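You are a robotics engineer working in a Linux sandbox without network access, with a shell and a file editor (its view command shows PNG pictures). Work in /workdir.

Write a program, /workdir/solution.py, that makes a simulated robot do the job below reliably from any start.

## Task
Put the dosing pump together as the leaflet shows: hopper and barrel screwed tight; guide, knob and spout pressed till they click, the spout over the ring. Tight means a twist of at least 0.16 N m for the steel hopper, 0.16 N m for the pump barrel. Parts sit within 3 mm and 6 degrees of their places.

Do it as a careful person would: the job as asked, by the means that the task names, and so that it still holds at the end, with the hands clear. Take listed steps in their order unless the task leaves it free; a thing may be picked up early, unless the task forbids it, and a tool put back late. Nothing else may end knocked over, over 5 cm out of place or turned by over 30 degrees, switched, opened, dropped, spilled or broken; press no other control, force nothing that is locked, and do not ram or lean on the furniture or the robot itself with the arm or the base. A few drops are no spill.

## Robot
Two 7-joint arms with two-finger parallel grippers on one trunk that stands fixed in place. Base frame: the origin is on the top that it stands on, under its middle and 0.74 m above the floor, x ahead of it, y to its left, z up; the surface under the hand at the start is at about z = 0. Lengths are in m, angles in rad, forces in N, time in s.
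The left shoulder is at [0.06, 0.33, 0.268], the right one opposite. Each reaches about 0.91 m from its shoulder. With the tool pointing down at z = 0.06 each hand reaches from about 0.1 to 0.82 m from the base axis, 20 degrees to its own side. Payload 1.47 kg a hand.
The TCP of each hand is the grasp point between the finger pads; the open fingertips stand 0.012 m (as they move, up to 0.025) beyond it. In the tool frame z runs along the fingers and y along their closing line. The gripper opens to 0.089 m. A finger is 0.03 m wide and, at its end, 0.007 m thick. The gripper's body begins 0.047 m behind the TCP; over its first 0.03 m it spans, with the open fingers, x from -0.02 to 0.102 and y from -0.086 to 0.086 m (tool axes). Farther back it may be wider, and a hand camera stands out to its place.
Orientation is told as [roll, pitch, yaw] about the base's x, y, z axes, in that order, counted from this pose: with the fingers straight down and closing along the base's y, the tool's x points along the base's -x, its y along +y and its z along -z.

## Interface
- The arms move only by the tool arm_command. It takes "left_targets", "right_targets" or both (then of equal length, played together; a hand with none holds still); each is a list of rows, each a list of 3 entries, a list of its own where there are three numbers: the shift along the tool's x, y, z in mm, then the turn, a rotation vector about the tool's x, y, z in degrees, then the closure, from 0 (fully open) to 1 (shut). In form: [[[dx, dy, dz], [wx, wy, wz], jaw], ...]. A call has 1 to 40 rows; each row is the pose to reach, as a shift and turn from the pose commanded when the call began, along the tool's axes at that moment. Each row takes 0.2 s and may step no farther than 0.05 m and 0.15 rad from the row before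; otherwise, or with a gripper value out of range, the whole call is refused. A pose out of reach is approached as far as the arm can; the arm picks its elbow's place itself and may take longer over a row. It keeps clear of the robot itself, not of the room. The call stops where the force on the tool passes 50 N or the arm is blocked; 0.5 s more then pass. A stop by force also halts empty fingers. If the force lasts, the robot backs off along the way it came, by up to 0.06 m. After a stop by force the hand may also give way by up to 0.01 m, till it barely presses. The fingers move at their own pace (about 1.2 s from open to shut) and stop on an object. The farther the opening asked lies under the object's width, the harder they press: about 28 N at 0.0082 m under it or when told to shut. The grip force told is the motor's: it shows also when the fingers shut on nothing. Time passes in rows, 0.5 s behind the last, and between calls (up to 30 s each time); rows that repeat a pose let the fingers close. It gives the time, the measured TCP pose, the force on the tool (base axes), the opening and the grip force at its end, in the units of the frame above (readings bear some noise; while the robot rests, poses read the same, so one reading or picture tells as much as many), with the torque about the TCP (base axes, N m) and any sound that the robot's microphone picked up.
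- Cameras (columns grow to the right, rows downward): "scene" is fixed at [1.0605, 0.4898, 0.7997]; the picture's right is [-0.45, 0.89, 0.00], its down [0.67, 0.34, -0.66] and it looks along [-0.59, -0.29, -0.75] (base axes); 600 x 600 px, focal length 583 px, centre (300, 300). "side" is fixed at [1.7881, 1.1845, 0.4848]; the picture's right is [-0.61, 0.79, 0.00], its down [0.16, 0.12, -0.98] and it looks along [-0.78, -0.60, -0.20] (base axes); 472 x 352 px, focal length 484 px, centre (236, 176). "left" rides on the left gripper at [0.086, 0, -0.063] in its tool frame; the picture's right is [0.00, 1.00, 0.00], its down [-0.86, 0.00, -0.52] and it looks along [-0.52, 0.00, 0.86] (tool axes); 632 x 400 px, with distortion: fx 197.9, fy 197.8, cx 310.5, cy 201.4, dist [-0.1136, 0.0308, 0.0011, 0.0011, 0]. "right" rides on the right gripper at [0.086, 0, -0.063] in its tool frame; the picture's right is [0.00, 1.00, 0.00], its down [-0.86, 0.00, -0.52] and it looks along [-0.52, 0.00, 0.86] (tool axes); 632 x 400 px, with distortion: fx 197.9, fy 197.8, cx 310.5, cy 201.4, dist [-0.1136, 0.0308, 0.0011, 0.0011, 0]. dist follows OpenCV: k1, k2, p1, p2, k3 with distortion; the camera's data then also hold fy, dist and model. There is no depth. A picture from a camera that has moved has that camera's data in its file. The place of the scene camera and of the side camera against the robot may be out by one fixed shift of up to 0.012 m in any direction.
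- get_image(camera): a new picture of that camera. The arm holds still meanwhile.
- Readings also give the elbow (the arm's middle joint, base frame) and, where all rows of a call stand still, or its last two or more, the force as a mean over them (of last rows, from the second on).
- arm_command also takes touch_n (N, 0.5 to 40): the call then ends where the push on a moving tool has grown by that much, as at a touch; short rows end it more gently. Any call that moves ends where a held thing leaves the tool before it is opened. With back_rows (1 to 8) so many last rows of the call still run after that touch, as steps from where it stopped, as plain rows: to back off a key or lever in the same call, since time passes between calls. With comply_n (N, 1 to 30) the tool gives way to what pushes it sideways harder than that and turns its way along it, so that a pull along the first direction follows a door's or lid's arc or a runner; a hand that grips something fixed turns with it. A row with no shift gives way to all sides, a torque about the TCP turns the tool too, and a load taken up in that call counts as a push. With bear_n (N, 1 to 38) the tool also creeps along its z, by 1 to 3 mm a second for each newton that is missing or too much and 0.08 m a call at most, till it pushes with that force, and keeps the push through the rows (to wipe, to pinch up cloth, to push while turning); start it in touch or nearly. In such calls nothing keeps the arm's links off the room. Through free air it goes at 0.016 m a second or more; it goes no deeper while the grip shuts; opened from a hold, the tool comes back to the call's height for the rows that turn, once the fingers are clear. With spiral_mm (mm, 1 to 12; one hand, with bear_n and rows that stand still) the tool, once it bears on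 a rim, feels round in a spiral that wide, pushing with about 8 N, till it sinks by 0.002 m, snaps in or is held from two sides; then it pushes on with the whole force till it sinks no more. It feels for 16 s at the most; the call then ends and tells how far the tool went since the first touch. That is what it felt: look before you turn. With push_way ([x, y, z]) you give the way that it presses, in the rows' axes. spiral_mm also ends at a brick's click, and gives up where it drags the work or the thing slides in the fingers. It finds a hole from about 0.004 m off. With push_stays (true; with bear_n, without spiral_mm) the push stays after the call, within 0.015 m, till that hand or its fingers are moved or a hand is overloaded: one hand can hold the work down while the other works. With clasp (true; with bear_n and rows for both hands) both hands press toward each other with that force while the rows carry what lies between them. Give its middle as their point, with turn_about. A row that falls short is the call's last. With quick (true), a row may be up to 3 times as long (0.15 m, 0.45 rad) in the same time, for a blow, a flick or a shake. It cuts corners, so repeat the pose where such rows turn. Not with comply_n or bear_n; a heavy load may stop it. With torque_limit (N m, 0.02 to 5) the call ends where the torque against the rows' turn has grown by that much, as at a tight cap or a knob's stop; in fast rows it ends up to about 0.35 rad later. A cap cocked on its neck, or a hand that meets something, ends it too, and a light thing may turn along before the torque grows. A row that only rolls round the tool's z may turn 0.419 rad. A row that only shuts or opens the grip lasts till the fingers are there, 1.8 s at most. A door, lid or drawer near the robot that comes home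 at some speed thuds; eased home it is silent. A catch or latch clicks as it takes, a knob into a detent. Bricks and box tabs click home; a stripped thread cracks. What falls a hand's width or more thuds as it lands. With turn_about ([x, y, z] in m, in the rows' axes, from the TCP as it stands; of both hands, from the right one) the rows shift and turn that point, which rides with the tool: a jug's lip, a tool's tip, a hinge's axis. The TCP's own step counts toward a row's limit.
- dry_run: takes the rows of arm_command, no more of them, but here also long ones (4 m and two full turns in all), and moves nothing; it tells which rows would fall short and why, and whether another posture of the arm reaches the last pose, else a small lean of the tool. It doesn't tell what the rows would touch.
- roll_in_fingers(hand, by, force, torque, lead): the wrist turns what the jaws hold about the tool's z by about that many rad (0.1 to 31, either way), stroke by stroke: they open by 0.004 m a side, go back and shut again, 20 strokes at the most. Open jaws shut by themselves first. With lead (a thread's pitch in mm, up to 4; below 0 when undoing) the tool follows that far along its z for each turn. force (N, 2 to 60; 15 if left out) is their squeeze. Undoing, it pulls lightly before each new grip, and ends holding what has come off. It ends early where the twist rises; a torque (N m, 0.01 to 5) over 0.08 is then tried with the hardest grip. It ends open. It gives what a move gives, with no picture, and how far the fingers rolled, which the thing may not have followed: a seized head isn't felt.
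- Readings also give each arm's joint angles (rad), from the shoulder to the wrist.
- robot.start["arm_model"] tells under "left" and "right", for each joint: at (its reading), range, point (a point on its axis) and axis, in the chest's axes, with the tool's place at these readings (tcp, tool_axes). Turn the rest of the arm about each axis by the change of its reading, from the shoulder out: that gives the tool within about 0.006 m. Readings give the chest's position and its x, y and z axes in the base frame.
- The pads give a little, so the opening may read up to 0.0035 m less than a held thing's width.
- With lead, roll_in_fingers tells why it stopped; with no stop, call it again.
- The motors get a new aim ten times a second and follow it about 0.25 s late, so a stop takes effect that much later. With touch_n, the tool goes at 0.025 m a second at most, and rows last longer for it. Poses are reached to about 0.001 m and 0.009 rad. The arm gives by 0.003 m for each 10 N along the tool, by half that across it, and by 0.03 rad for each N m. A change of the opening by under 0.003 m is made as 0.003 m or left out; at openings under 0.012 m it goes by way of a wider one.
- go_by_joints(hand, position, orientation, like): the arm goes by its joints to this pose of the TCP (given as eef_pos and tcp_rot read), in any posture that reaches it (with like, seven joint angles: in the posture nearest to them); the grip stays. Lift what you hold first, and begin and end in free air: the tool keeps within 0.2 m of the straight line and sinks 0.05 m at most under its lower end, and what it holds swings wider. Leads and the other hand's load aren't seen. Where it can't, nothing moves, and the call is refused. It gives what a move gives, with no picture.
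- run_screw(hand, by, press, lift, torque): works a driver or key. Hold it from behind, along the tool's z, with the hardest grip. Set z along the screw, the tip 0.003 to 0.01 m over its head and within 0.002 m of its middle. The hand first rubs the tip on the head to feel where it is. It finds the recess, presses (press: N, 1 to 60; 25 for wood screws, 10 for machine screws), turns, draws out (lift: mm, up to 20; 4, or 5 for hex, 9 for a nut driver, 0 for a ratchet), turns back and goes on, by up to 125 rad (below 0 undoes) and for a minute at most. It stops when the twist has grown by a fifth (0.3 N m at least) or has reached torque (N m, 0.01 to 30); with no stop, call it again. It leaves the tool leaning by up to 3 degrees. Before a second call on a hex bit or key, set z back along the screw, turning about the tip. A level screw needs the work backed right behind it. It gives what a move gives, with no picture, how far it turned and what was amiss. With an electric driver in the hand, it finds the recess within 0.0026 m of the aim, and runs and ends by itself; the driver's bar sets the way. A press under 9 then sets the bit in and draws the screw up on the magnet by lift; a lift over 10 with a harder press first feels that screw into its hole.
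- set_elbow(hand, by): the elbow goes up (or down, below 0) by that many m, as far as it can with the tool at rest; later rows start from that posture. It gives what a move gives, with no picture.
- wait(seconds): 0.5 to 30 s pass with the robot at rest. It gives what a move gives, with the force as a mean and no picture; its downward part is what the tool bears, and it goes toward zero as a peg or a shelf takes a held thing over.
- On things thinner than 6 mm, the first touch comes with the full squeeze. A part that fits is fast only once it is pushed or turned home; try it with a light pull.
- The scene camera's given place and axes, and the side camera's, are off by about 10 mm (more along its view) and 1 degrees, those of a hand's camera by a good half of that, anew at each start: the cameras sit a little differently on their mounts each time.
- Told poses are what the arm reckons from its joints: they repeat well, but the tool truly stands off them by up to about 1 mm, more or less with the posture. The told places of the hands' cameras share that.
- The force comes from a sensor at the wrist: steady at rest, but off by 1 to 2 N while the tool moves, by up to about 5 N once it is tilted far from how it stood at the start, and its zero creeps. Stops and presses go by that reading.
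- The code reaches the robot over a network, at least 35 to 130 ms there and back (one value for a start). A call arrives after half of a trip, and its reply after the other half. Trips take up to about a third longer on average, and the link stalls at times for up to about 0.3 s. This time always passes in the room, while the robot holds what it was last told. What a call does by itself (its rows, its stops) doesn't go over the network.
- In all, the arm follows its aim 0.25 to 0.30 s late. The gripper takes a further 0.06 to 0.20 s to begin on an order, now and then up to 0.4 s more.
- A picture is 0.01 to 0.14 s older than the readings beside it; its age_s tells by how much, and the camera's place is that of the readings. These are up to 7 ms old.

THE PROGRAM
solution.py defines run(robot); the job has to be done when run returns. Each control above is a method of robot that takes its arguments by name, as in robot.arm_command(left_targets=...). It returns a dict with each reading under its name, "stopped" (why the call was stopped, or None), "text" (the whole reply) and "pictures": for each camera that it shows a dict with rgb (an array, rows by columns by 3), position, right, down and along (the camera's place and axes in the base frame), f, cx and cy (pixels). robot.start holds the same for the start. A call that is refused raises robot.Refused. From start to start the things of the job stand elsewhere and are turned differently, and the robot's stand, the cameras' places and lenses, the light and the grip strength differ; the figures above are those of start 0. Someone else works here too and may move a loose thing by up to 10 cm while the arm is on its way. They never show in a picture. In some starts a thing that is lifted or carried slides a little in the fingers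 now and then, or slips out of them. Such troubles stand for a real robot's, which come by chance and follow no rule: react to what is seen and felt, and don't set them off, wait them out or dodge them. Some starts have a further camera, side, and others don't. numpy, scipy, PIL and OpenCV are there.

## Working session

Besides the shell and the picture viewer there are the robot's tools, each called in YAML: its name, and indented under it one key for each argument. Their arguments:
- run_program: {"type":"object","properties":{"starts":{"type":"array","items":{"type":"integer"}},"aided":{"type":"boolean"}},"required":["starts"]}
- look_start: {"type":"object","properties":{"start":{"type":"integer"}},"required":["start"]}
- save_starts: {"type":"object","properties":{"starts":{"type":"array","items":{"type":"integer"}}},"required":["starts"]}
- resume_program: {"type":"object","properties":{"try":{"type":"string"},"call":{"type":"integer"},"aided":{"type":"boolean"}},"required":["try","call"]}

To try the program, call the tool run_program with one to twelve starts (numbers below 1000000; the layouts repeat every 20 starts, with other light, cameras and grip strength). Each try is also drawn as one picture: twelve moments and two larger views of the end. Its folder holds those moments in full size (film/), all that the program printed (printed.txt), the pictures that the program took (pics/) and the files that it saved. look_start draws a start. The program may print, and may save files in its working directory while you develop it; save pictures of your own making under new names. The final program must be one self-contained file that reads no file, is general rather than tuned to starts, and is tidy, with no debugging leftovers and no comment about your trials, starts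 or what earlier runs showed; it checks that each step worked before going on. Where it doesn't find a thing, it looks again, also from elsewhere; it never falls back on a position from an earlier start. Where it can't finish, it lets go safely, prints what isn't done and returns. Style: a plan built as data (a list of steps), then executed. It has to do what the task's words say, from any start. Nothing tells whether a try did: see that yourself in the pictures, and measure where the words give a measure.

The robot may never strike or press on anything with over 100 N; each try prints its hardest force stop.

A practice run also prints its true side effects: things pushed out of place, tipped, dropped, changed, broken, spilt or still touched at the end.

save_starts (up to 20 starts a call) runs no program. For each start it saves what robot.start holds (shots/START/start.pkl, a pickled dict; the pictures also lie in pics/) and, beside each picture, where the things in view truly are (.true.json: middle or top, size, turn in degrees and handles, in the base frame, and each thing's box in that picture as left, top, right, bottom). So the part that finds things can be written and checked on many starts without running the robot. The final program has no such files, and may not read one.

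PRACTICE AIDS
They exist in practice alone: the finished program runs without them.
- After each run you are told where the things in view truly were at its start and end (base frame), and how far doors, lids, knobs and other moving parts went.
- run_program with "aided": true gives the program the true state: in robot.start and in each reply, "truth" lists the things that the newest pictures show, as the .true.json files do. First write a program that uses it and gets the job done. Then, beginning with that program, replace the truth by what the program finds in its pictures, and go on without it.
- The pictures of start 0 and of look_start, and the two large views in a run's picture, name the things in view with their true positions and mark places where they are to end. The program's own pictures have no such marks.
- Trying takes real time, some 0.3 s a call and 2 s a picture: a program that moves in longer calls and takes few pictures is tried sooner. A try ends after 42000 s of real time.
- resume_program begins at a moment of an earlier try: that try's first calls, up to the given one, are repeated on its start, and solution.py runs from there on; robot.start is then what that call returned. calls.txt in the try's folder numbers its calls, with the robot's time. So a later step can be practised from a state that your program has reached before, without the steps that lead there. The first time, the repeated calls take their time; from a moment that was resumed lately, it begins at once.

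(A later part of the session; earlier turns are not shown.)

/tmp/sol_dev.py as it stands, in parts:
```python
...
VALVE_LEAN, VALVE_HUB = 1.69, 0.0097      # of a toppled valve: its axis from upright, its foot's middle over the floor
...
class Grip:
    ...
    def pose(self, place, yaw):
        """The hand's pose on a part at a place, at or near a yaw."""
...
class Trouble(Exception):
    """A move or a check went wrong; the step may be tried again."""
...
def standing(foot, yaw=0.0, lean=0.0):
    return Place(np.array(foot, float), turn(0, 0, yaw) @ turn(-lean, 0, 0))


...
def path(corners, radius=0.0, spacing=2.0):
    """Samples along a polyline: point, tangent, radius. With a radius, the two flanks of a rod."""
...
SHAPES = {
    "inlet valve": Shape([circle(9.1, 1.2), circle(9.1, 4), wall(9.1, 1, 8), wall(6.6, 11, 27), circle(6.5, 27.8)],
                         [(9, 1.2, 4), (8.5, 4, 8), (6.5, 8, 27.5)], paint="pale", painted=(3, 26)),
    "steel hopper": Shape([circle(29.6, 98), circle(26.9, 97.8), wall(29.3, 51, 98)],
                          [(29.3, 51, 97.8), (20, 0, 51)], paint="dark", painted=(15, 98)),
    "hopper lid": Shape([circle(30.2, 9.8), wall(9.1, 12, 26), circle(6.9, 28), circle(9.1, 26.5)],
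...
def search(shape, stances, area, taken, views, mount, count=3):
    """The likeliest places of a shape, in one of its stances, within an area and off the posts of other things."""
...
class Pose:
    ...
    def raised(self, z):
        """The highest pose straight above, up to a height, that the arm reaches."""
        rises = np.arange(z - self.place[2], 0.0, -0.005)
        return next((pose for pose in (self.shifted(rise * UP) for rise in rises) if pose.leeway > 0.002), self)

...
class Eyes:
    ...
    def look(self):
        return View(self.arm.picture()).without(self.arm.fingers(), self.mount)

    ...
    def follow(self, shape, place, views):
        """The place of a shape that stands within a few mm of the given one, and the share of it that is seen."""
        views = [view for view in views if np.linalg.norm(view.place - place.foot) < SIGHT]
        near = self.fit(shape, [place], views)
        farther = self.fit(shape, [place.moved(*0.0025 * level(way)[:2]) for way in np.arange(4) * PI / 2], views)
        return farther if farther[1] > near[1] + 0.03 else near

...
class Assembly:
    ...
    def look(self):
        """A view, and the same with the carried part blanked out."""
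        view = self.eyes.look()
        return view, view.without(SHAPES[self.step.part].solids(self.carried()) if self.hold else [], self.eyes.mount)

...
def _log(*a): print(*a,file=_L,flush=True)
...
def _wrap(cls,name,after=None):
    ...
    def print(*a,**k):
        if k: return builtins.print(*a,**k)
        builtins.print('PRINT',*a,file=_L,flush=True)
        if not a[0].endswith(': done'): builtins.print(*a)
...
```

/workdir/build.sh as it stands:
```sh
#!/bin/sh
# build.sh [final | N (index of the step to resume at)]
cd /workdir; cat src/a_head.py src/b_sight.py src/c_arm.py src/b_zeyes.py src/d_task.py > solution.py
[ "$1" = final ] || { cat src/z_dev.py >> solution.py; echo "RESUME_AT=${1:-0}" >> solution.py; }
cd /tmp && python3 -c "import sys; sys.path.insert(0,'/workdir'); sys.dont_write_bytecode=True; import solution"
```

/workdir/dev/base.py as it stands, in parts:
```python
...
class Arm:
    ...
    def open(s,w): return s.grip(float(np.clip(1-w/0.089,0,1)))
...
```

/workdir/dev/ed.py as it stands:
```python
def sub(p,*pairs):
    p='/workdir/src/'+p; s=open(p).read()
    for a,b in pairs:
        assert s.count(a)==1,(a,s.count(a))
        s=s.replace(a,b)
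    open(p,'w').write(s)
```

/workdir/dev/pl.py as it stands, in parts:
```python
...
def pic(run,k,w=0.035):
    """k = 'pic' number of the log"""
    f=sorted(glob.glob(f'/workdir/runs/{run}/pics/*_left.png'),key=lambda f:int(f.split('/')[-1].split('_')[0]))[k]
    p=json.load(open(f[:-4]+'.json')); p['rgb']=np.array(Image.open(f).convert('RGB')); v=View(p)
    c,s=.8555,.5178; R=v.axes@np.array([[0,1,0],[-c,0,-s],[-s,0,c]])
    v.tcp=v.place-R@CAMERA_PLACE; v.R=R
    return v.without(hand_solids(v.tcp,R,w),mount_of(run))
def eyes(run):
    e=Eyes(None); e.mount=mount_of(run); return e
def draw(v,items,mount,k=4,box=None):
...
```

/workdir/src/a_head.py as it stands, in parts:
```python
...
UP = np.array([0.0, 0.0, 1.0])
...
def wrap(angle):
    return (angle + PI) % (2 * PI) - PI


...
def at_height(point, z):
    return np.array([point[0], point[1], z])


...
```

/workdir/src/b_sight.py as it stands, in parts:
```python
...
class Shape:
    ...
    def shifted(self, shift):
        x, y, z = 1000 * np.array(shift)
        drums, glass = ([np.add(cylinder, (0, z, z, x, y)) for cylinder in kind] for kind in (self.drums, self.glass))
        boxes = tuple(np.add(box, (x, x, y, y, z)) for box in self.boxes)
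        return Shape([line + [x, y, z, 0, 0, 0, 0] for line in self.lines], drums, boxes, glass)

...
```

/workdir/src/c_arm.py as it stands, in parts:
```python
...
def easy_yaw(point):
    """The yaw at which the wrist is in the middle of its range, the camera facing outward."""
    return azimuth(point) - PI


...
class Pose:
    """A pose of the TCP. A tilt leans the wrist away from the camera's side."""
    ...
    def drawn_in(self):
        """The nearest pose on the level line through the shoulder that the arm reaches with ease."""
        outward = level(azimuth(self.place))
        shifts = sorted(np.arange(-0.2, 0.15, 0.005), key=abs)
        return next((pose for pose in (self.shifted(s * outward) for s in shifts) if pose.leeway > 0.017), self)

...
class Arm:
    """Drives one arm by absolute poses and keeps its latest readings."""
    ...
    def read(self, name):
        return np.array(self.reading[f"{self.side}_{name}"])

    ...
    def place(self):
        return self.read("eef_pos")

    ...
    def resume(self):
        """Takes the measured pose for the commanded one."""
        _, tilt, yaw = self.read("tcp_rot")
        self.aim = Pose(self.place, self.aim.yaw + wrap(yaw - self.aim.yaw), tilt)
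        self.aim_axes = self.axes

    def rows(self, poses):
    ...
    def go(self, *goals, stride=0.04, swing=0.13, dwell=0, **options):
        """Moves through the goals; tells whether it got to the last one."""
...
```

resume_program:
  try: "030_start37"
  call: 363
  aided: true

```text
start 37: the program ran to its end; ended at 609 s after 6 calls; force stops 0; side effects: none; picture: runs/031_start37/film.png
truly, at the start (base frame, m): dosing pump base middle [0.528, 0.245, 0.045], turned 87.0 degrees; inlet valve middle [0.695, 0.303, 0.018], turned -155.0 degrees; pump piston middle [0.325, 0.17, 0.056], turned 180.0 degrees; hopper lid middle [0.774, 0.324, 0.018], turned -155.0 degrees; steel hopper middle [0.814, 0.227, 0.053], turned -155.0 degrees; pump barrel middle [0.245, 0.17, 0.042], turned 180.0 degrees; rod guide middle [0.327, 0.235, 0.012], turned 180.0 degrees; piston knob middle [0.327, 0.302, 0.016], turned 180.0 degrees; filling spout middle [0.25, 0.298, 0.052], turned 180.0 degrees; dosing pump leaflet middle [0.526, -0.082, 0.133], turned 177.0 degrees; washed pump tray middle [0.285, 0.23, 0.02], turned 180.0 degrees
truly, at the end (base frame, m): dosing pump base middle [0.528, 0.245, 0.045], turned 87.0 degrees; inlet valve middle [0.504, 0.184, 0.092], turned -170.0 degrees; pump piston middle [0.509, 0.254, 0.13], turned -61.0 degrees; hopper lid middle [0.504, 0.184, 0.183], turned -172.0 degrees; steel hopper middle [0.504, 0.184, 0.127], turned -156.0 degrees; pump barrel middle [0.508, 0.254, 0.116], turned -42.0 degrees; rod guide middle [0.508, 0.254, 0.152], turned -41.0 degrees; piston knob middle [0.509, 0.254, 0.186], turned -86.0 degrees; filling spout middle [0.25, 0.298, 0.052], turned 180.0 degrees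; washed pump tray middle [0.285, 0.23, 0.02], turned 180.0 degrees; spa pack middle [0.305, 0.105, -0.187], turned 180.0 degrees; dosing pump leaflet middle [0.526, -0.082, 0.133], turned 177.0 degrees
[-0.29 -1.23  1.31  2.91  0.68  1.24  1.54] [-0.1861  0.2039  0.378 ] [0.2481 0.2641 0.0999] [-0.002  0.536 -1.723]
left hand would fall short: row 1, 2, 3, 4 (row 1: the arm would meet the robot's body; short by 0.005 m and 0.0 rad; another posture of the arm reaches the last pose)
["left hand out of reach, approached as far as the arm can: row 1 (row 1: the arm would meet the robot's body; short by 0.03 m and 0.0 rad)"]
[-0.29 -1.23  1.31  2.91  0.68  1.24  1.54] [-0.1861  0.2039  0.378 ] [0.2481 0.2641 0.1   ]
0.05 [-0.25 -1.13  1.26  2.92  0.59  1.17  1.62] [-0.177   0.218   0.4089] [0.248  0.2644 0.1   ] ['left hand out of reach, approached as far as the arm can: row 1']
left hand would fall short: row 1, 2, 3, 4 (row 1: the arm would meet the robot's body; short by 0.005 m and 0.0 rad; another posture of the arm reaches the last pose)
-0.1 [-0.28 -1.22  1.3   2.91  0.67  1.22  1.55] [-0.1851  0.2069  0.383 ] [0.2482 0.2642 0.1002] ['left hand out of reach, approached as far as the arm can: row 1']
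left hand would fall short: row 1, 2, 3, 4 (row 1: the arm would meet the robot's body; short by 0.005 m and 0.0 rad; another posture of the arm reaches the last pose)
```

```bash
cd /workdir; cat src/a_head.py src/b_sight.py src/c_arm.py src/b_zeyes.py src/d_task.py > solution.py; cat >> solution.py <<'E'

def run(robot):
    arm=Arm(robot,'left',robot.start)
    def show(t): print(t,np.round(arm.read('joint angles'),2), np.round(arm.read('elbow'),2), np.round(arm.place,3), [l[55:150] for l in arm.reading['text'].split('\n') if 'reach' in l])
    low=arm.aim
    for name,q3 in(('up',0.0),('plus',0.8),('minus',-0.8)):
        high=Pose(np.array([0.38,0.28,0.36]),easy_yaw([0.38,0.28]),0.0)
        arm.go(arm.aim.shifted(0.1*UP)); arm.go(high); show('high')
        try:
            arm.reading=robot.go_by_joints(hand='left',position=high.place.tolist(),orientation=[0,0,float(wrap(high.yaw))],like=[-0.15,-0.3,q3,2.1,0,1.3,0])
        except robot.Refused as e: print('refused',e)
        arm.resume(); show(name)
        arm.go(Pose(at_height(low.place,0.25),low.yaw,0.0).drawn_in()); show(' a')
        arm.go(low.shifted(0.06*UP)); show(' b')
        arm.go(low.shifted(0.01*UP)); show(' c')
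        arm.go(low,dwell=3); show(' d')
        print(robot.dry_run(left_targets=arm.rows([arm.aim.shifted(-d*UP) for d in (0.01,0.02,0.03)]))['text'][:130])
E
```

```text
(no output)
```

resume_program:
  try: "030_start37"
  call: 363
  aided: true

```text
start 37: the program ran to its end; ended at 644 s after 24 calls; force stops 0; side effects: none; picture: runs/032_start37/film.png
truly, at the start (base frame, m): dosing pump base middle [0.528, 0.245, 0.045], turned 87.0 degrees; inlet valve middle [0.695, 0.303, 0.018], turned -155.0 degrees; pump piston middle [0.325, 0.17, 0.056], turned 180.0 degrees; hopper lid middle [0.774, 0.324, 0.018], turned -155.0 degrees; steel hopper middle [0.814, 0.227, 0.053], turned -155.0 degrees; pump barrel middle [0.245, 0.17, 0.042], turned 180.0 degrees; rod guide middle [0.327, 0.235, 0.012], turned 180.0 degrees; piston knob middle [0.327, 0.302, 0.016], turned 180.0 degrees; filling spout middle [0.25, 0.298, 0.052], turned 180.0 degrees; dosing pump leaflet middle [0.526, -0.082, 0.133], turned 177.0 degrees; washed pump tray middle [0.285, 0.23, 0.02], turned 180.0 degrees
truly, at the end (base frame, m): dosing pump base middle [0.528, 0.245, 0.045], turned 87.0 degrees; pump piston middle [0.509, 0.254, 0.13], turned -61.0 degrees; hopper lid middle [0.504, 0.184, 0.183], turned -172.0 degrees; steel hopper middle [0.504, 0.184, 0.127], turned -156.0 degrees; pump barrel middle [0.508, 0.254, 0.116], turned -42.0 degrees; rod guide middle [0.508, 0.254, 0.152], turned -41.0 degrees; piston knob middle [0.509, 0.254, 0.186], turned -86.0 degrees; filling spout middle [0.25, 0.298, 0.052], turned 180.0 degrees; washed pump tray middle [0.285, 0.23, 0.02], turned 180.0 degrees; spa pack middle [0.305, 0.105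, -0.187], turned 180.0 degrees; dosing pump leaflet middle [0.526, -0.082, 0.133], turned 177.0 degrees
high [-0.08 -0.53  0.18  2.14  0.08  1.52 -0.09] [-0.04  0.31  0.55] [0.379 0.279 0.361] []
up [-0.03 -0.52  0.14  2.14  0.07  1.51 -0.08] [-0.04  0.32  0.55] [0.38 0.28 0.36] []
 a [-0.31 -1.16  0.42  2.71  0.38  1.56  1.28] [-0.17  0.23  0.43] [0.248 0.264 0.25 ] []
 b [-0.23 -1.21  1.04  2.84  0.42  1.35  1.57] [-0.19  0.23  0.4 ] [0.247 0.264 0.16 ] []
 c [-0.23 -1.12  1.21  2.91  0.54  1.2   1.63] [-0.18  0.22  0.41] [0.246 0.263 0.11 ] []
 d [-0.24 -1.1   1.24  2.92  0.56  1.16  1.64] [-0.18  0.22  0.42] [0.246 0.263 0.1  ] []
every row is in reach
high [ 0.04 -0.52  0.09  2.14  0.04  1.52 -0.05] [-0.04  0.33  0.55] [0.38 0.28 0.36] []
plus [-0.49 -0.59  0.45  2.13  0.25  1.56 -0.27] [-0.04  0.25  0.54] [0.38 0.28 0.36] []
 a [-0.69 -1.35  0.58  2.68  0.58  1.74  0.98] [-0.14  0.13  0.37] [0.248 0.265 0.249] []
 b [-0.47 -1.66  1.19  2.8   0.72  1.6   1.22] [-0.18  0.15  0.26] [0.249 0.266 0.16 ] []
 c [-0.31 -1.36  1.31  2.89  0.73  1.33  1.45] [-0.19  0.19  0.34] [0.248 0.266 0.11 ] []
 d [-0.15 -0.94  1.13  2.94  0.4   1.07  1.79] [-0.15  0.25  0.46] [0.248 0.265 0.099] []
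every row is in reach
high [ 0.2  -0.52 -0.03  2.14 -0.02  1.51  0.01] [-0.04  0.35  0.55] [0.38  0.281 0.36 ] []
minus [ 0.39 -0.52 -0.17  2.14 -0.08  1.52  0.09] [-0.03  0.38  0.55] [0.38 0.28 0.36] []
 a [ 0.03 -1.06  0.2   2.72  0.18  1.48  1.53] [-0.17  0.33  0.46] [0.248 0.264 0.25 ] []
 b [ 0.04 -0.93  0.79  2.86  0.11  1.25  1.88] [-0.15  0.3   0.47] [0.247 0.264 0.16 ] []
 c [ 0.01 -0.81  0.9   2.94  0.16  1.07  1.96] [-0.13  0.29  0.49] [0.247 0.265 0.11 ] []
 d [-0.01 -0.78  0.93  2.95  0.16  1.02  1.98] [-0.12  0.29  0.5 ] [0.247 0.264 0.1  ] []
every row is in reach
```

```bash
cd /workdir; cat src/a_head.py src/b_sight.py src/c_arm.py src/b_zeyes.py src/d_task.py > solution.py; cat >> solution.py <<'E'

def run(robot):
    arm=Arm(robot,'left',robot.start)
    def show(t): print(t,'t%.0f'%arm.reading['clock'],np.round(arm.read('joint angles'),2), np.round(arm.read('elbow'),2), np.round(arm.place,3), [l[55:120] for l in arm.reading['text'].split('\n') if 'reach' in l])
    low=arm.aim
    def dry(): print(robot.dry_run(left_targets=arm.rows([low.shifted(-d*UP) for d in (0.0,0.01,0.02,0.03)]))['text'][:100])
    def elbow(by):
        try: arm.reading=robot.set_elbow(hand='left',by=by)
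        except robot.Refused as e: print('refused',e)
        arm.resume(); show('elbow%+.2f'%by)
    for i in range(3): elbow(0.15)
    dry()
    arm.go(low.shifted(0.06*UP)); show('b')
    elbow(-0.15); elbow(0.3); elbow(0.3)
    arm.go(low.shifted(0.01*UP)); show('c')
    arm.go(low,dwell=3); show('d'); dry()
    arm.go(low,dwell=20); show('dwell'); dry()
E
```

```text
(no output)
```

resume_program:
  try: "030_start37"
  call: 363
  aided: true

```text
start 37: the program ran to its end; ended at 621 s after 13 calls; force stops 0; side effects: none; picture: runs/033_start37/film.png
truly, at the start (base frame, m): dosing pump base middle [0.528, 0.245, 0.045], turned 87.0 degrees; inlet valve middle [0.695, 0.303, 0.018], turned -155.0 degrees; pump piston middle [0.325, 0.17, 0.056], turned 180.0 degrees; hopper lid middle [0.774, 0.324, 0.018], turned -155.0 degrees; steel hopper middle [0.814, 0.227, 0.053], turned -155.0 degrees; pump barrel middle [0.245, 0.17, 0.042], turned 180.0 degrees; rod guide middle [0.327, 0.235, 0.012], turned 180.0 degrees; piston knob middle [0.327, 0.302, 0.016], turned 180.0 degrees; filling spout middle [0.25, 0.298, 0.052], turned 180.0 degrees; dosing pump leaflet middle [0.526, -0.082, 0.133], turned 177.0 degrees; washed pump tray middle [0.285, 0.23, 0.02], turned 180.0 degrees
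truly, at the end (base frame, m): dosing pump base middle [0.528, 0.245, 0.045], turned 87.0 degrees; pump piston middle [0.509, 0.254, 0.13], turned -61.0 degrees; hopper lid middle [0.504, 0.184, 0.183], turned -172.0 degrees; steel hopper middle [0.504, 0.184, 0.127], turned -156.0 degrees; pump barrel middle [0.508, 0.254, 0.116], turned -42.0 degrees; rod guide middle [0.508, 0.254, 0.152], turned -41.0 degrees; piston knob middle [0.509, 0.254, 0.186], turned -86.0 degrees; filling spout middle [0.25, 0.298, 0.052], turned 180.0 degrees; washed pump tray middle [0.285, 0.23, 0.02], turned 180.0 degrees; spa pack middle [0.305, 0.105, -0.187], turned 180.0 degrees; dosing pump leaflet middle [0.526, -0.082, 0.133], turned 177.0 degrees
elbow+0.15 t607 [-0.25 -1.13  1.26  2.92  0.59  1.17  1.62] [-0.18  0.22  0.41] [0.248 0.264 0.1  ] ['n: row 1']
elbow+0.15 t608 [-0.25 -1.13  1.26  2.92  0.59  1.17  1.62] [-0.18  0.22  0.41] [0.248 0.264 0.1  ] ['n: row 1']
elbow+0.15 t608 [-0.25 -1.13  1.26  2.92  0.59  1.17  1.62] [-0.18  0.22  0.41] [0.248 0.264 0.1  ] ['n: row 1']
left hand would fall short: row 2, 3, 4 (row 2: the arm would meet the robot's body; short by 0.01 m
b t609 [-0.23 -1.23  1.04  2.85  0.43  1.35  1.57] [-0.19  0.23  0.39] [0.248 0.264 0.16 ] []
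elbow-0.15 t611 [-0.48 -1.71  1.19  2.79  0.74  1.64  1.2 ] [-0.18  0.15  0.25] [0.248 0.264 0.16 ] []
elbow+0.30 t613 [ 0.48 -0.72  0.33  2.86 -0.25  1.27  2.24] [-0.08  0.39  0.52] [0.248 0.264 0.16 ] ['n: row 1']
elbow+0.30 t614 [ 0.65 -0.69  0.17  2.85 -0.34  1.31  2.34] [-0.06  0.41  0.53] [0.248 0.264 0.16 ] ['n: row 1']
c t614 [ 0.61 -0.55  0.19  2.92 -0.37  1.12  2.41] [-0.04  0.39  0.54] [0.248 0.264 0.11 ] []
d t616 [ 0.61 -0.52  0.19  2.94 -0.38  1.07  2.42] [-0.03  0.38  0.55] [0.248 0.264 0.1  ] []
every row is in reach
dwell t621 [ 0.61 -0.52  0.19  2.94 -0.38  1.07  2.42] [-0.03  0.38  0.55] [0.248 0.264 0.1  ] []
every row is in reach
```

```bash
cd /workdir; sed -n '22,60p' runs/030_start41/log.txt | cut -c1-200; echo ...; awk '/attempt hopper lid/{f=1} /#.* take/{if(f)exit} f' runs/030_start41/log.txt | cut -c1-200; echo ======; awk '/attempt pump piston/{f=1} /attempt piston knob/{exit} f' runs/030_start40/log.txt | cut -c1-200
```

```text
  mount [-9.0, 4.1, -4.5, -7.2, 2.8, 3.1]
     follow 9 [712.6, 304.8, 4.0] y0.0 share 0.71
     follow 9 [765.7, 174.0, 4.0] y0.0 share 0.64
     follow 9 [789.0, 276.4, 4.0] y-0.0 share 0.61
     follow 9 [245.1, 169.8, 4.0] y-0.0 share 0.57
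     follow 9 [325.2, 170.0, 4.0] y-0.0 share 0.61
     follow 9 [327.1, 235.1, 4.0] y0.0 share 0.82
     follow 9 [327.3, 302.0, 4.0] y0.0 share 0.71
     follow 9 [250.4, 274.8, 24.5] y179.4 share 0.63
     follow 9 [490.9, 205.9, 0.0] y-104.1 share 0.58
    grip tilt 0.0 None swivel 0.00
     follow 1 [712.2, 304.6, 4.0] y0.0 share 0.58
    spot inlet valve pic 10 moved 0.4 TRUE [713.0, 304.0] y170.0 t0 z[4.0, 32.0]
     follow 1 [713.4, 304.2, 4.0] y0.0 share 0.37
     FIND [703.3, 351.4, 13.7] y164.0 LYING share 0.46
    spot inlet valve pic 11 moved 189.4 TRUE [713.0, 304.0] y170.0 t0 z[4.0, 32.0]
    grip tilt -0.6399999999999999 1.5707963267948966 swivel 1.31
     follow 1 [701.5, 351.3, 13.7] y163.5 share 0.26
     FIND [713.2, 304.3, 4.0] y-0.0  share 0.80
    spot inlet valve pic 12 moved 189.9 TRUE [713.0, 304.0] y170.0 t0 z[4.0, 32.0]
    grip tilt 0.0 None swivel 0.00
     follow 1 [712.2, 304.5, 4.0] y0.0 share 0.59
    spot inlet valve pic 13 moved 1.0 TRUE [713.0, 304.0] y170.0 t0 z[4.0, 32.0]
     follow 1 [712.6, 304.1, 4.0] y0.0 share 0.40
     FIND [704.2, 351.0, 13.7] y163.7 LYING share 0.44
     follow 2 [712.3, 304.3, 4.0] y0.0 share 0.51
    spot inlet valve pic 14 moved 0.2 TRUE [713.0, 304.0] y170.0 t0 z[4.0, 32.0]
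#33 take 
   #35 t89 touch_=6 p [712.1, 304.2, 39.4] rot [0.0, 0.0, 3.1] F [0.5, 0.1, 0.4] Tz 0.00 w35.4   
    weight 0.20 TRUE [713.0, 304.0] y170.0 t0 z[34.0, 62.0]
#37 carry 
     follow 1 [490.7, 206.0, 0.0] y-104.0 share 0.46
    spot pump base pic 15 moved 0.3 TRUE [491.0, 206.0] y-104.0 t0 z[0.0, 90.0]
     follow 1 [490.5, 205.2, 0.0] y-104.0 share 0.69
     follow 2 [490.5, 205.3, 0.0] y-104.0 share 0.56
    spot pump base pic 16 moved 0.7 TRUE [491.0, 206.0] y-104.0 t0 z[0.0, 90.0]
#43 lower 
   #45 t106 touch_=3 p [524.7, 260.5, 119.6] rot [0.0, 0.0, 2.99] F [0.1, 0.0, -0.5] Tz 0.00 w12.9 foot [524.9, 260.5, 84.1]  
   #46 t108 touch_=3 p [524.9, 260.7, 117.6] rot [0.0, 0.0, 2.99] F [-0.3, 0.0, 0.3] Tz 0.00 w12.9 foot [525.1, 260.7, 82.1] w 4 (left hand): the force on the too 
...
#120 attempt hopper lid
    grip tilt 0.25 None swivel 0.00
     follow 1 [789.0, 276.1, 4.0] y-0.0 share 0.69
    spot hopper lid pic 24 moved 0.4 TRUE [789.0, 276.0] y170.0 t0 z[4.0, 32.0]
     follow 1 [790.1, 276.0, 4.0] y-0.0 share 0.01
     FIND [734.6, 275.4, 4.0] y-0.0  share 0.67
    spot hopper lid pic 25 moved 54.4 TRUE [735.0, 275.0] y163.0 t0 z[4.0, 32.0]
    grip tilt 0.0 None swivel 0.00
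     follow 1 [735.2, 275.6, 4.0] y0.0 share 0.73
    spot hopper lid pic 26 moved 0.6 TRUE [735.0, 275.0] y163.0 t0 z[4.0, 32.0]
     follow 1 [735.1, 275.2, 4.0] y-0.0 share 0.64
     follow 2 [735.1, 275.4, 4.0] y0.0 share 0.69
    spot hopper lid pic 27 moved 0.1 TRUE [735.0, 275.0] y163.0 t0 z[4.0, 32.0]
======
#213 attempt pump piston
    grip tilt 0.0 None swivel 0.00
     follow 1 [325.3, 170.4, 4.0] y-0.0 share 0.80
    spot pump piston pic 32 moved 0.3 TRUE [325.0, 170.0] y180.0 t0 z[4.0, 108.0]
     follow 1 [325.2, 170.0, 4.0] y-0.0 share 0.74
     follow 2 [325.2, 170.2, 4.0] y-0.0 share 0.77
    spot pump piston pic 33 moved 0.2 TRUE [325.0, 170.0] y180.0 t0 z[4.0, 108.0]
#218 take 
   #222 t420 touch_=6 p [325.1, 170.8, 108.4] rot [0.0, -0.0, 2.6] F [0.2, -0.2, -0.1] Tz 0.00 w34.8   
    weight 0.60 TRUE [325.0, 170.0] y180.0 t0 z[34.0, 138.0]
#224 carry 
     follow 1 [517.3, 175.6, 0.0] y13.4 share 0.39
     FIND [517.3, 175.6, 0.0] y13.4  share 0.39
    spot pump base pic 34 moved 0.6 TRUE [517.0, 175.0] y13.0 t0 z[0.0, 90.0]
     follow 1 [516.8, 175.3, 0.0] y13.5 share 0.52
     follow 2 [517.0, 175.5, 0.0] y13.4 share 0.45
    spot pump base pic 35 moved 0.3 TRUE [517.0, 175.0] y13.0 t0 z[0.0, 90.0]
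#231 lower 
   #233 t442 touch_=3 p [519.8, 196.0, 248.6] rot [-0.0, 0.0, -2.91] F [0.4, 0.1, -0.2] Tz 0.01 w10.0 foot [520.3, 196.5, 144.2]  
   #235 t450 touch_=3 p [519.9, 196.5, 182.4] rot [-0.0, 0.0, -2.91] F [-0.1, -0.1, 0.4] Tz 0.01 w10.0 foot [520.4, 196.8, 78.0] w 13 (left hand): the force on the to 
    DOWN pump piston [520.4, 196.8, 78.0] seat [520.2, 196.8, 78.0] TRUE [520.0, 197.0] y-136.0 t0 z[78.0, 182.0]
#237 inspect 
     follow 1 [516.8, 175.3, 0.0] y13.4 share 0.51
    spot pump base pic 36 moved 0.3 TRUE [517.0, 175.0] y13.0 t0 z[0.0, 90.0]
     rise -0.8 share 0.41 TRUE [520.0, 197.0] y-136.0 t0 z[78.0, 182.0]
PRINT pump piston: done
#238 attempt rod guide
    grip tilt 0.0 None swivel -0.80
     follow 1 [327.3, 235.2, 4.0] y0.0 share 0.77
    spot rod guide pic 37 moved 0.2 TRUE [327.0, 235.0] y180.0 t0 z[4.0, 19.0]
     follow 1 [328.2, 236.1, 4.0] y0.0 share 0.05
     FIND [306.8, 224.6, 4.0] y0.0  share 0.81
    spot rod guide pic 38 moved 23.1 TRUE [273.0, 206.0] y-171.0 t0 z[4.0, 19.0]
    grip tilt 0.0 None swivel -0.40
     follow 1 [306.2, 223.4, 4.0] y0.0 share 0.00
     FIND [250.0, 193.4, 4.0] y-0.0  share 0.81
    spot rod guide pic 39 moved 64.8 TRUE [250.0, 193.0] y-169.0 t0 z[4.0, 19.0]
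    grip tilt 0.25 None swivel 1.79
     follow 1 [250.6, 193.1, 4.0] y-0.0 share 0.75
    spot rod guide pic 40 moved 0.7 TRUE [250.0, 193.0] y-169.0 t0 z[4.0, 19.0]
     follow 1 [250.4, 192.4, 4.0] y-0.0 share 0.83
     follow 2 [250.4, 192.6, 4.0] y-0.0 share 0.78
    spot rod guide pic 41 moved 0.5 TRUE [250.0, 193.0] y-169.0 t0 z[4.0, 19.0]
#252 take 
   #257 t480 touch_=6 p [251.9, 196.4, 32.5] rot [0.0, 0.25, -1.97] F [0.4, 0.4, 0.1] Tz 0.01 w59.5   
    weight 0.40 TRUE [250.0, 193.0] y-169.0 t0 z[34.0, 49.0]
#259 carry 
     rise -0.1 share 0.69 TRUE [458.0, 182.0] y137.0 t0 z[224.0, 240.0]
     follow 1 [516.6, 175.1, 0.0] y13.6 share 0.47
    spot pump base pic 42 moved 0.5 TRUE [517.0, 175.0] y13.0 t0 z[0.0, 90.0]
     rise 0.3 share 0.65 TRUE [519.0, 196.0] y137.0 t0 z[194.0, 209.0]
     follow 1 [516.6, 175.2, 0.0] y13.6 share 0.55
     follow 2 [516.6, 175.2, 0.0] y13.6 share 0.51
    spot pump base pic 43 moved 0.0 TRUE [517.0, 175.0] y13.0 t0 z[0.0, 90.0]
#267 lower 
   #269 t504 touch_=3 p [524.1, 197.0, 174.5] rot [-0.0, 0.25, -2.91] F [0.2, 0.8, 0.7] Tz 0.00 w38.7 foot [520.2, 196.1, 146.0] w 16 (left hand): the force on the to 
    DOWN rod guide [520.2, 196.1, 146.0] seat [519.7, 196.5, 146.0] TRUE [520.0, 196.0] y137.0 t0 z[146.0, 161.0]
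#271 press 
#271 inspect 
     follow 1 [516.8, 175.4, 0.0] y13.6 share 0.61
    spot pump base pic 44 moved 0.4 TRUE [517.0, 175.0] y13.0 t0 z[0.0, 90.0]
     rise -1.4 share 0.72 TRUE [520.0, 196.0] y137.0 t0 z[146.0, 161.0]
   #276 t514 touch_=4 p [519.6, 196.8, 186.1] rot [-0.0, -0.0, -2.91] F [0.1, 0.2, 0.4] Tz 0.01 w17.3  w 6 (left hand): the force on the too 
   #277 t516 bear_n=10 comply=2 p [519.6, 196.8, 185.9] rot [0.0, 0.0, -2.91] F [-0.5, 0.8, 9.1] Tz 0.00 w17.3   
   #278 t518 bear_n=18 comply=2 p [519.4, 196.9, 184.9] rot [0.0, 0.0, -2.91] F [-1.5, 0.6, 15.9] Tz 0.01 w17.3   ['heard: snap']
   #279 t519 touch_=2 p [519.2, 196.9, 185.0] rot [0.0, 0.0, -2.91] F [-0.2, 0.5, 0.8] Tz 0.01 w16.8  w 2 (left hand): the force on the too 
#281 inspect 
     follow 1 [516.8, 175.2, 0.0] y13.5 share 0.64
    spot pump base pic 45 moved 0.2 TRUE [517.0, 175.0] y13.0 t0 z[0.0, 90.0]
     rise -1.1 share 0.74 TRUE [520.0, 196.0] y137.0 t0 z[145.0, 160.0]
PRINT rod guide: done
```

```bash
cd /workdir; cat dev/pl.py; cat dev/t1.py; ls runs/030_start41/pics | head -30 | tr '\n' ' '
```

```text
"""load(run) -> views of a run's left pictures (fingers masked), with the run's final mount"""
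import sys,glob,json,re,time; sys.dont_write_bytecode=True
from PIL import Image
exec(''.join(open(f'/workdir/src/{n}.py').read() for n in ('a_head','b_sight','c_arm','b_zeyes')),globals())
np.set_printoptions(precision=1,suppress=True,linewidth=190)
def hand_solids(p,R,w):
    tip,h=fingertip(w),w/2
    links=([(h,tip),(h+.007,tip),(h+.012,tip-.03),(h,tip-.035)],[(h,tip-.03),(h+.013,tip-.025),(h+.038,tip-.04),(h+.045,tip-.06),(.07,-.05),(h,-.05)],[(0,-.04),(.09,-.04),(0,-.06),(.09,-.06)])
    return [p+np.array([(x,side*y,z) for y,z in link for x in (-.015,.015)])@R.T for link in links for side in (-1,1)]
def mount_of(run):
    return np.array(eval(re.findall(r'mount (\[.*\])',open(f'/workdir/runs/{run}/log.txt').read())[-1]))/1000
def pic(run,k,w=0.035):
    """k = 'pic' number of the log"""
    f=sorted(glob.glob(f'/workdir/runs/{run}/pics/*_left.png'),key=lambda f:int(f.split('/')[-1].split('_')[0]))[k]
    p=json.load(open(f[:-4]+'.json')); p['rgb']=np.array(Image.open(f).convert('RGB')); v=View(p)
    c,s=.8555,.5178; R=v.axes@np.array([[0,1,0],[-c,0,-s],[-s,0,c]])
    v.tcp=v.place-R@CAMERA_PLACE; v.R=R
    return v.without(hand_solids(v.tcp,R,w),mount_of(run))
def eyes(run):
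    e=Eyes(None); e.mount=mount_of(run); return e
def draw(v,items,mount,k=4,box=None):
    im=cv2.resize(v.rgb,None,fx=k,fy=k,interpolation=cv2.INTER_CUBIC)[...,::-1].copy()
    m=cv2.resize(v.clear,None,fx=k,fy=k,interpolation=cv2.INTER_NEAREST)==0; im[m]=im[m]//2+np.array([0,0,60],np.uint8)
    P=[]
    for shape,place in items:
        _,px,n=v.outline(shape,place,mount); P+=list(px)
        for p in px: cv2.circle(im,(int(((p.real+.5)*k-.5)*16),int(((p.imag+.5)*k-.5)*16)),14,(0,0,255),-1,cv2.LINE_AA,4)
    if box:
        c=np.mean(P); x=int(np.clip(c.real*k-box/2,0,im.shape[1]-box)); y=int(np.clip(c.imag*k-box/2,0,im.shape[0]-box)); im=im[y:y+box,x:x+box]
    return im
def sheet(ims,cols,out='/workdir/view/c.png'):
    h,w=ims[0].shape[:2]; rows=-(-len(ims)//cols); W=np.zeros((rows*h,cols*w,3),np.uint8)
    for i,im in enumerate(ims): W[i//cols*h:i//cols*h+im.shape[0],i%cols*w:i%cols*w+im.shape[1]]=im
    cv2.imwrite(out,W)
exec(open('/workdir/dev/pl.py').read())
run='029_start37'; e=eyes(run); sh=SHAPES['inlet valve']
th=Thing(sh,TRAY_FLOOR,toppled=[standing((TRAY_FLOOR+VALVE_HUB)*UP,y,VALVE_LEAN) for y in HEADINGS])
ims=[]
for k in (10,11,12,13):
    v=pic(run,k); t=time.time(); p,s=e.find(th,(.6,.13,.84,.37),[v]); up=e.find(replace(th,toppled=()),(.6,.13,.84,.37),[v])
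    print(k,p.foot*1000,p.world(.014*UP)*1000,np.degrees([p.yaw,p.lean]),'%.2f'%s,'upright %.2f'%up[1],'%.1fs'%(time.time()-t)); ims.append(draw(v,[(sh,p)],e.mount,8,300))
taken=np.vstack([LOOSE_SHAPES[n].posts(standing([*xy,.004])) for n,xy in (('pump piston',(.325,.17)),('pump barrel',(.245,.17)))])
for ks in (range(14,23),range(23,32)):
    V=[pic(run,k) for k in ks]; t=time.time(); p,s=e.find(th,WORK_AREA,V,taken); up=e.find(replace(th,toppled=()),WORK_AREA,V,taken)
    print(p.world(.014*UP)*1000,np.degrees([p.yaw,p.lean]),'%.2f'%s,'upright',up[0].foot*1000,'%.2f'%up[1],'%.1fs'%(time.time()-t))
    ims+=[draw(v,[(sh,p)],e.mount,8,300) for v in V[3:5]]
sheet(ims,4)
000_left.json 000_left.png 000_right.json 000_right.png 000_scene.json 000_scene.png 000_side.json 000_side.png 004_left.json 004_left.png 006_left.json 006_left.png 009_left.json 009_left.png 011_left.json 011_left.png 014_left.json 014_left.png 016_left.json 016_left.png 019_left.json 019_left.png 021_left.json 021_left.png 024_left.json 024_left.png 028_left.json 028_left.png 031_left.json 031_left.png 
```

```bash
cd /workdir; python3 dev/t1.py; cat > dev/t3.py <<'E'
exec(open('/workdir/dev/pl.py').read())
run='030_start41'; e=eyes(run); sh=SHAPES['inlet valve']
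v=pic(run,11)
a=standing([.7134,.3042,.004]); b=standing([.7033,.3514,.0137],np.radians(164),VALVE_LEAN)
cv2.imwrite('/workdir/view/d.png',draw(v,[(sh,a),(sh,b)],e.mount,4,900))
E
python3 dev/t3.py
```

```text
10 [694.5 303.5   4. ] [694.5 303.5  18. ] [-0.  0.] 0.64 upright 0.64 0.2s
11 [712.3 266.2   4. ] [712.3 266.2  18. ] [0. 0.] 0.60 upright 0.60 0.2s
12 [731.4 228.8   4. ] [731.4 228.8  18. ] [-0.  0.] 0.46 upright 0.46 1.3s
13 [727.2 236.7  13.7] [733.8 224.4  12. ] [-151.9   96.8] 0.51 upright 0.21 1.3s
[733.9 223.8  12. ] [-152.3   96.8] 0.57 upright [731.1 229.6   4. ] 0.34 42.8s
[734. 224.  12.] [-152.5   96.8] 0.53 upright [731.1 229.    4. ] 0.37 41.7s
```

View /workdir/view/d.png

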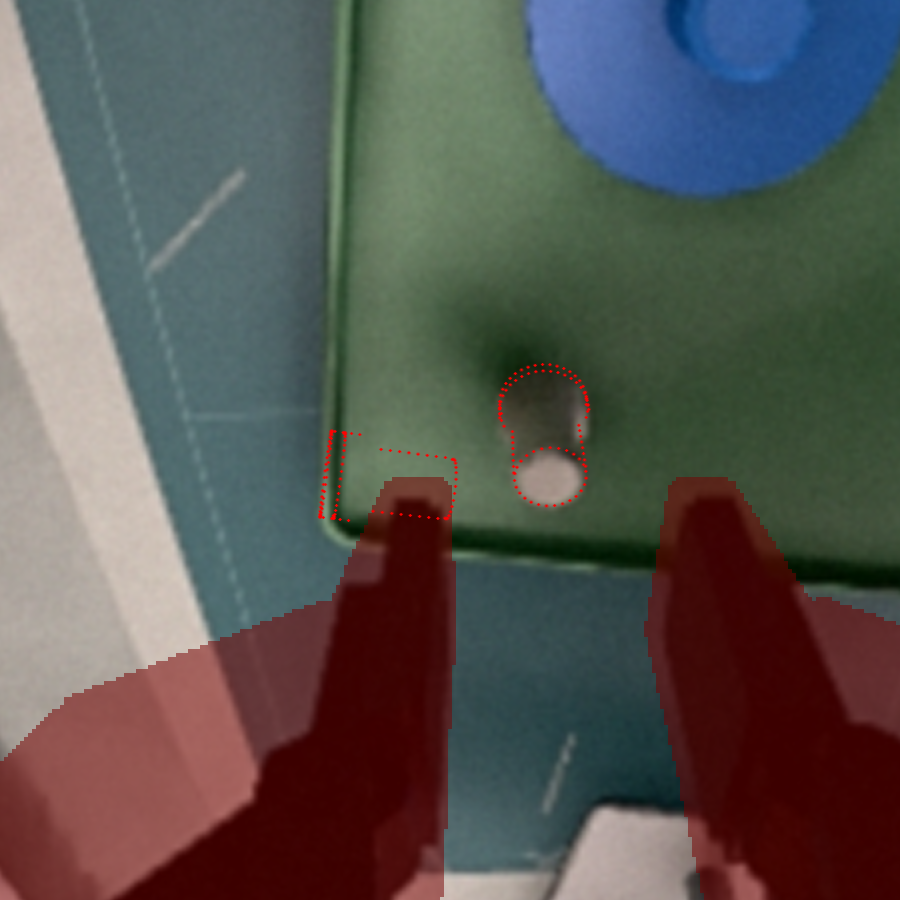

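```bash
cd /workdir; cat dev/ed.py; cat > /tmp/e.py <<'E'
import sys; sys.path.insert(0,'/workdir/dev'); sys.dont_write_bytecode=True
from ed import sub
sub('c_arm',('''    def command(self, rows, **options):
        try:
            self.reading = self.robot.arm_command(**{f"{self.side}_targets": rows}, **options)
        except self.robot.Refused as refusal:
            raise Trouble(f"a move was refused ({refusal})") from refusal
        self.snapped |= "snap" in self.reading["text"].partition("heard:")[2]
''','''    def call(self, control, **arguments):
        try:
            self.reading = control(**arguments)
        except self.robot.Refused as refusal:
            raise Trouble(f"a move was refused ({refusal})") from refusal
        self.snapped |= "snap" in self.reading["text"].partition("heard:")[2]

    def command(self, rows, **options):
        self.call(self.robot.arm_command, **{f"{self.side}_targets": rows}, **options)

    def raise_elbow(self):
        """Swings the elbow up, away from the trunk, while the tool stays where it is."""
        self.call(self.robot.set_elbow, hand=self.side, by=0.3)
        self.resume()
'''))
sub('d_task',('''pose.raised(pose.place[2] + 0.08))
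            views = [self.eyes.look()]
''','''pose.raised(pose.place[2] + 0.08))
            arm.raise_elbow()
            views = [self.eyes.look()]
'''))
sub('b_zeyes',('''            fits += [self.follow(shape, place, views) for place in search(shape, thing.toppled, area, taken, views, self.mount)]
''','''            for start in search(shape, thing.toppled, area, taken, views, self.mount):
                place, share = self.follow(shape, start, views)
                fits.append((place, share - 0.1))  # seen from the side, it is easily mistaken for a tray's rim
'''))
sub('z_dev',("for name in('arm_command','dry_run','get_image'):","for name in('arm_command','dry_run','get_image','set_elbow'):"),
("_wrap(Arm,'command',_cmd)","_wrap(Arm,'command',_cmd)\n_wrap(Arm,'raise_elbow',lambda s,o:_log('    elbow',np.round(s.read('elbow'),2).tolist(),np.round(s.read('joint angles'),2).tolist()))"))
E
python3 /tmp/e.py; ./build.sh 0; grep -n "pic 1[0-4] " runs/029_start37/log.txt | cut -c1-150; grep -n "^#" runs/029_start37/log.txt | head; sed -n '24,40p' runs/029_start37/calls.txt
```

```text
def sub(p,*pairs):
    p='/workdir/src/'+p; s=open(p).read()
    for a,b in pairs:
        assert s.count(a)==1,(a,s.count(a))
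        s=s.replace(a,b)
    open(p,'w').write(s)
34:    spot inlet valve pic 10 moved 0.3 TRUE [695.0, 303.0] y-155.0 t0 z[4.0, 32.0]
37:    spot inlet valve pic 11 moved 41.5 TRUE [718.0, 255.0] y-157.0 t0 z[4.0, 32.0]
41:    spot inlet valve pic 12 moved 41.8 TRUE [734.0, 223.0] y-152.0 t97 z[1.0, 24.0]
1:#1 attempt inlet valve
2:#1 survey 
46:#31 recover 
47:#32 attempt inlet valve
48:#32 survey 
59:#50 recover 
60:#51 attempt inlet valve
61:#51 survey 
82:#79 recover 
83:#80 attempt inlet valve
24 65.6 s get_image
25 66.0 s dry_run
26 69.4 s arm_command
27 69.4 s get_image
28 69.8 s dry_run
29 74.8 s arm_command
30 77.7 s arm_command
31 77.8 s get_image
32 79.2 s arm_command
33 82.8 s arm_command
34 82.9 s get_image
35 85.3 s arm_command
36 85.4 s get_image
37 87.2 s arm_command
38 87.3 s get_image
39 89.1 s arm_command
40 89.2 s get_imageTraceback (most recent call last):
  File "/tmp/e.py", line 3, in <module>
    sub('c_arm',('''    def command(self, rows, **options):
    ~~~^^^^^^^^^^^^^^^^^^^^^^^^^^^^^^^^^^^^^^^^^^^^^^^^^^^^
            try:
            ^^^^
    ...<17 lines>...
            self.resume()
            ^^^^^^^^^^^^^
    '''))
    ^^^^^
  File "/workdir/dev/ed.py", line 2, in sub
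    p='/workdir/src/'+p; s=open(p).read()
                           ~~~~^^^
FileNotFoundError: [Errno 2] No such file or directory: '/workdir/src/c_arm'
```

```bash
cd /workdir; sed -i "s#p='/workdir/src/'+p;#p='/workdir/src/'+p.removesuffix('.py')+'.py';#" dev/ed.py; python3 /tmp/e.py && ./build.sh 0 && echo ok
```

```text
ok
```

resume_program:
  try: "029_start37"
  call: 32
  aided: true

```text
start 37: the program ran to its end; ended at 148 s after 26 calls; force stops 0; side effects: none; picture: runs/034_start37/film.png
truly, at the start (base frame, m): dosing pump base middle [0.528, 0.245, 0.045], turned 87.0 degrees; inlet valve middle [0.695, 0.303, 0.018], turned -155.0 degrees; pump piston middle [0.325, 0.17, 0.056], turned 180.0 degrees; hopper lid middle [0.774, 0.324, 0.018], turned -155.0 degrees; steel hopper middle [0.814, 0.227, 0.053], turned -155.0 degrees; pump barrel middle [0.245, 0.17, 0.042], turned 180.0 degrees; rod guide middle [0.327, 0.235, 0.012], turned 180.0 degrees; piston knob middle [0.327, 0.302, 0.016], turned 180.0 degrees; filling spout middle [0.25, 0.298, 0.052], turned 180.0 degrees; dosing pump leaflet middle [0.526, -0.082, 0.133], turned 177.0 degrees; washed pump tray middle [0.285, 0.23, 0.02], turned 180.0 degrees
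truly, at the end (base frame, m): dosing pump base middle [0.528, 0.245, 0.045], turned 87.0 degrees; inlet valve middle [0.734, 0.223, 0.012], turned -152.0 degrees; pump piston middle [0.325, 0.17, 0.056], turned 180.0 degrees; hopper lid middle [0.774, 0.324, 0.018], turned -155.0 degrees; steel hopper middle [0.814, 0.227, 0.053], turned -155.0 degrees; pump barrel middle [0.245, 0.17, 0.042], turned 180.0 degrees; rod guide middle [0.327, 0.235, 0.012], turned 180.0 degrees; piston knob middle [0.327, 0.302, 0.016], turned 180.0 degrees; filling spout middle [0.25, 0.298, 0.052], turned 180.0 degrees
inlet valve: the hand has no room or no reach for it
inlet valve: the hand has no room or no reach for it
inlet valve: the hand has no room or no reach for it
inlet valve: the hand has no room or no reach for it
inlet valve: the hand has no room or no reach for it
Not done: inlet valve, steel hopper, hopper lid, pump barrel, pump piston, rod guide, piston knob, filling spout (the hand has no room or no reach for it)
```

```bash
cd /workdir; cut -c1-220 runs/034_start37/log.txt
```

```text
#1 attempt inlet valve
#1 survey 
     FIND [727.3, 236.3, 13.7] y-151.7 LYING share 0.43
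     FIND [813.0, 227.4, 4.0] y0.0  share 0.67
     FIND [773.7, 324.5, 4.0] y0.0  share 0.64
     FIND [245.7, 170.5, 4.0] y0.0  share 0.58
     FIND [325.0, 170.6, 4.0] y-0.0  share 0.67
     FIND [327.4, 235.5, 4.0] y0.0  share 0.77
     FIND [327.4, 302.1, 4.0] y0.0  share 0.69
     FIND [251.1, 274.9, 24.5] y-179.9  share 0.58
     FIND [528.1, 245.3, 0.0] y86.7  share 0.57
  mount [-4.4, 1.9, 12.1, -7.8, 6.4, -5.1]
     FIND [727.9, 236.5, 13.7] y-152.3 LYING share 0.41
     FIND [813.3, 227.4, 4.0] y0.0  share 0.73
     FIND [773.7, 324.8, 4.0] y-0.0  share 0.64
     FIND [244.6, 170.2, 4.0] y-0.0  share 0.61
     FIND [324.7, 170.3, 4.0] y0.0  share 0.69
     FIND [326.7, 235.4, 4.0] y0.0  share 0.84
     FIND [326.9, 302.3, 4.0] y0.0  share 0.75
     FIND [250.0, 275.1, 24.5] y179.5  share 0.65
     FIND [527.8, 245.3, 0.0] y86.6  share 0.62
  mount [-4.4, 1.9, 12.1, -7.8, 6.4, -5.1]
     follow 9 [728.0, 236.6, 13.7] y-153.0 share 0.51
     follow 9 [813.3, 227.4, 4.0] y0.0 share 0.73
     follow 9 [773.7, 324.8, 4.0] y-0.0 share 0.64
     follow 9 [244.6, 170.2, 4.0] y-0.0 share 0.61
     follow 9 [324.7, 170.3, 4.0] y0.0 share 0.69
     follow 9 [326.7, 235.4, 4.0] y0.0 share 0.84
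     follow 9 [326.9, 302.3, 4.0] y0.0 share 0.75
     follow 9 [249.9, 275.1, 24.5] y179.4 share 0.65
     follow 9 [527.8, 245.3, 0.0] y86.6 share 0.62
PRINT inlet valve: the hand has no room or no reach for it
#20 recover 
#21 attempt inlet valve
PRINT inlet valve: the hand has no room or no reach for it
#21 recover 
#22 attempt inlet valve
PRINT inlet valve: the hand has no room or no reach for it
#22 recover 
#23 attempt inlet valve
PRINT inlet valve: the hand has no room or no reach for it
#23 recover 
#24 attempt inlet valve
PRINT inlet valve: the hand has no room or no reach for it
#24 recover 
PRINT Not done: inlet valve, steel hopper, hopper lid, pump barrel, pump piston, rod guide, piston knob, filling spout (the hand has no room or no reach for it)
#25 withdraw 
end calls 26 t 148.3 cpu 125
```

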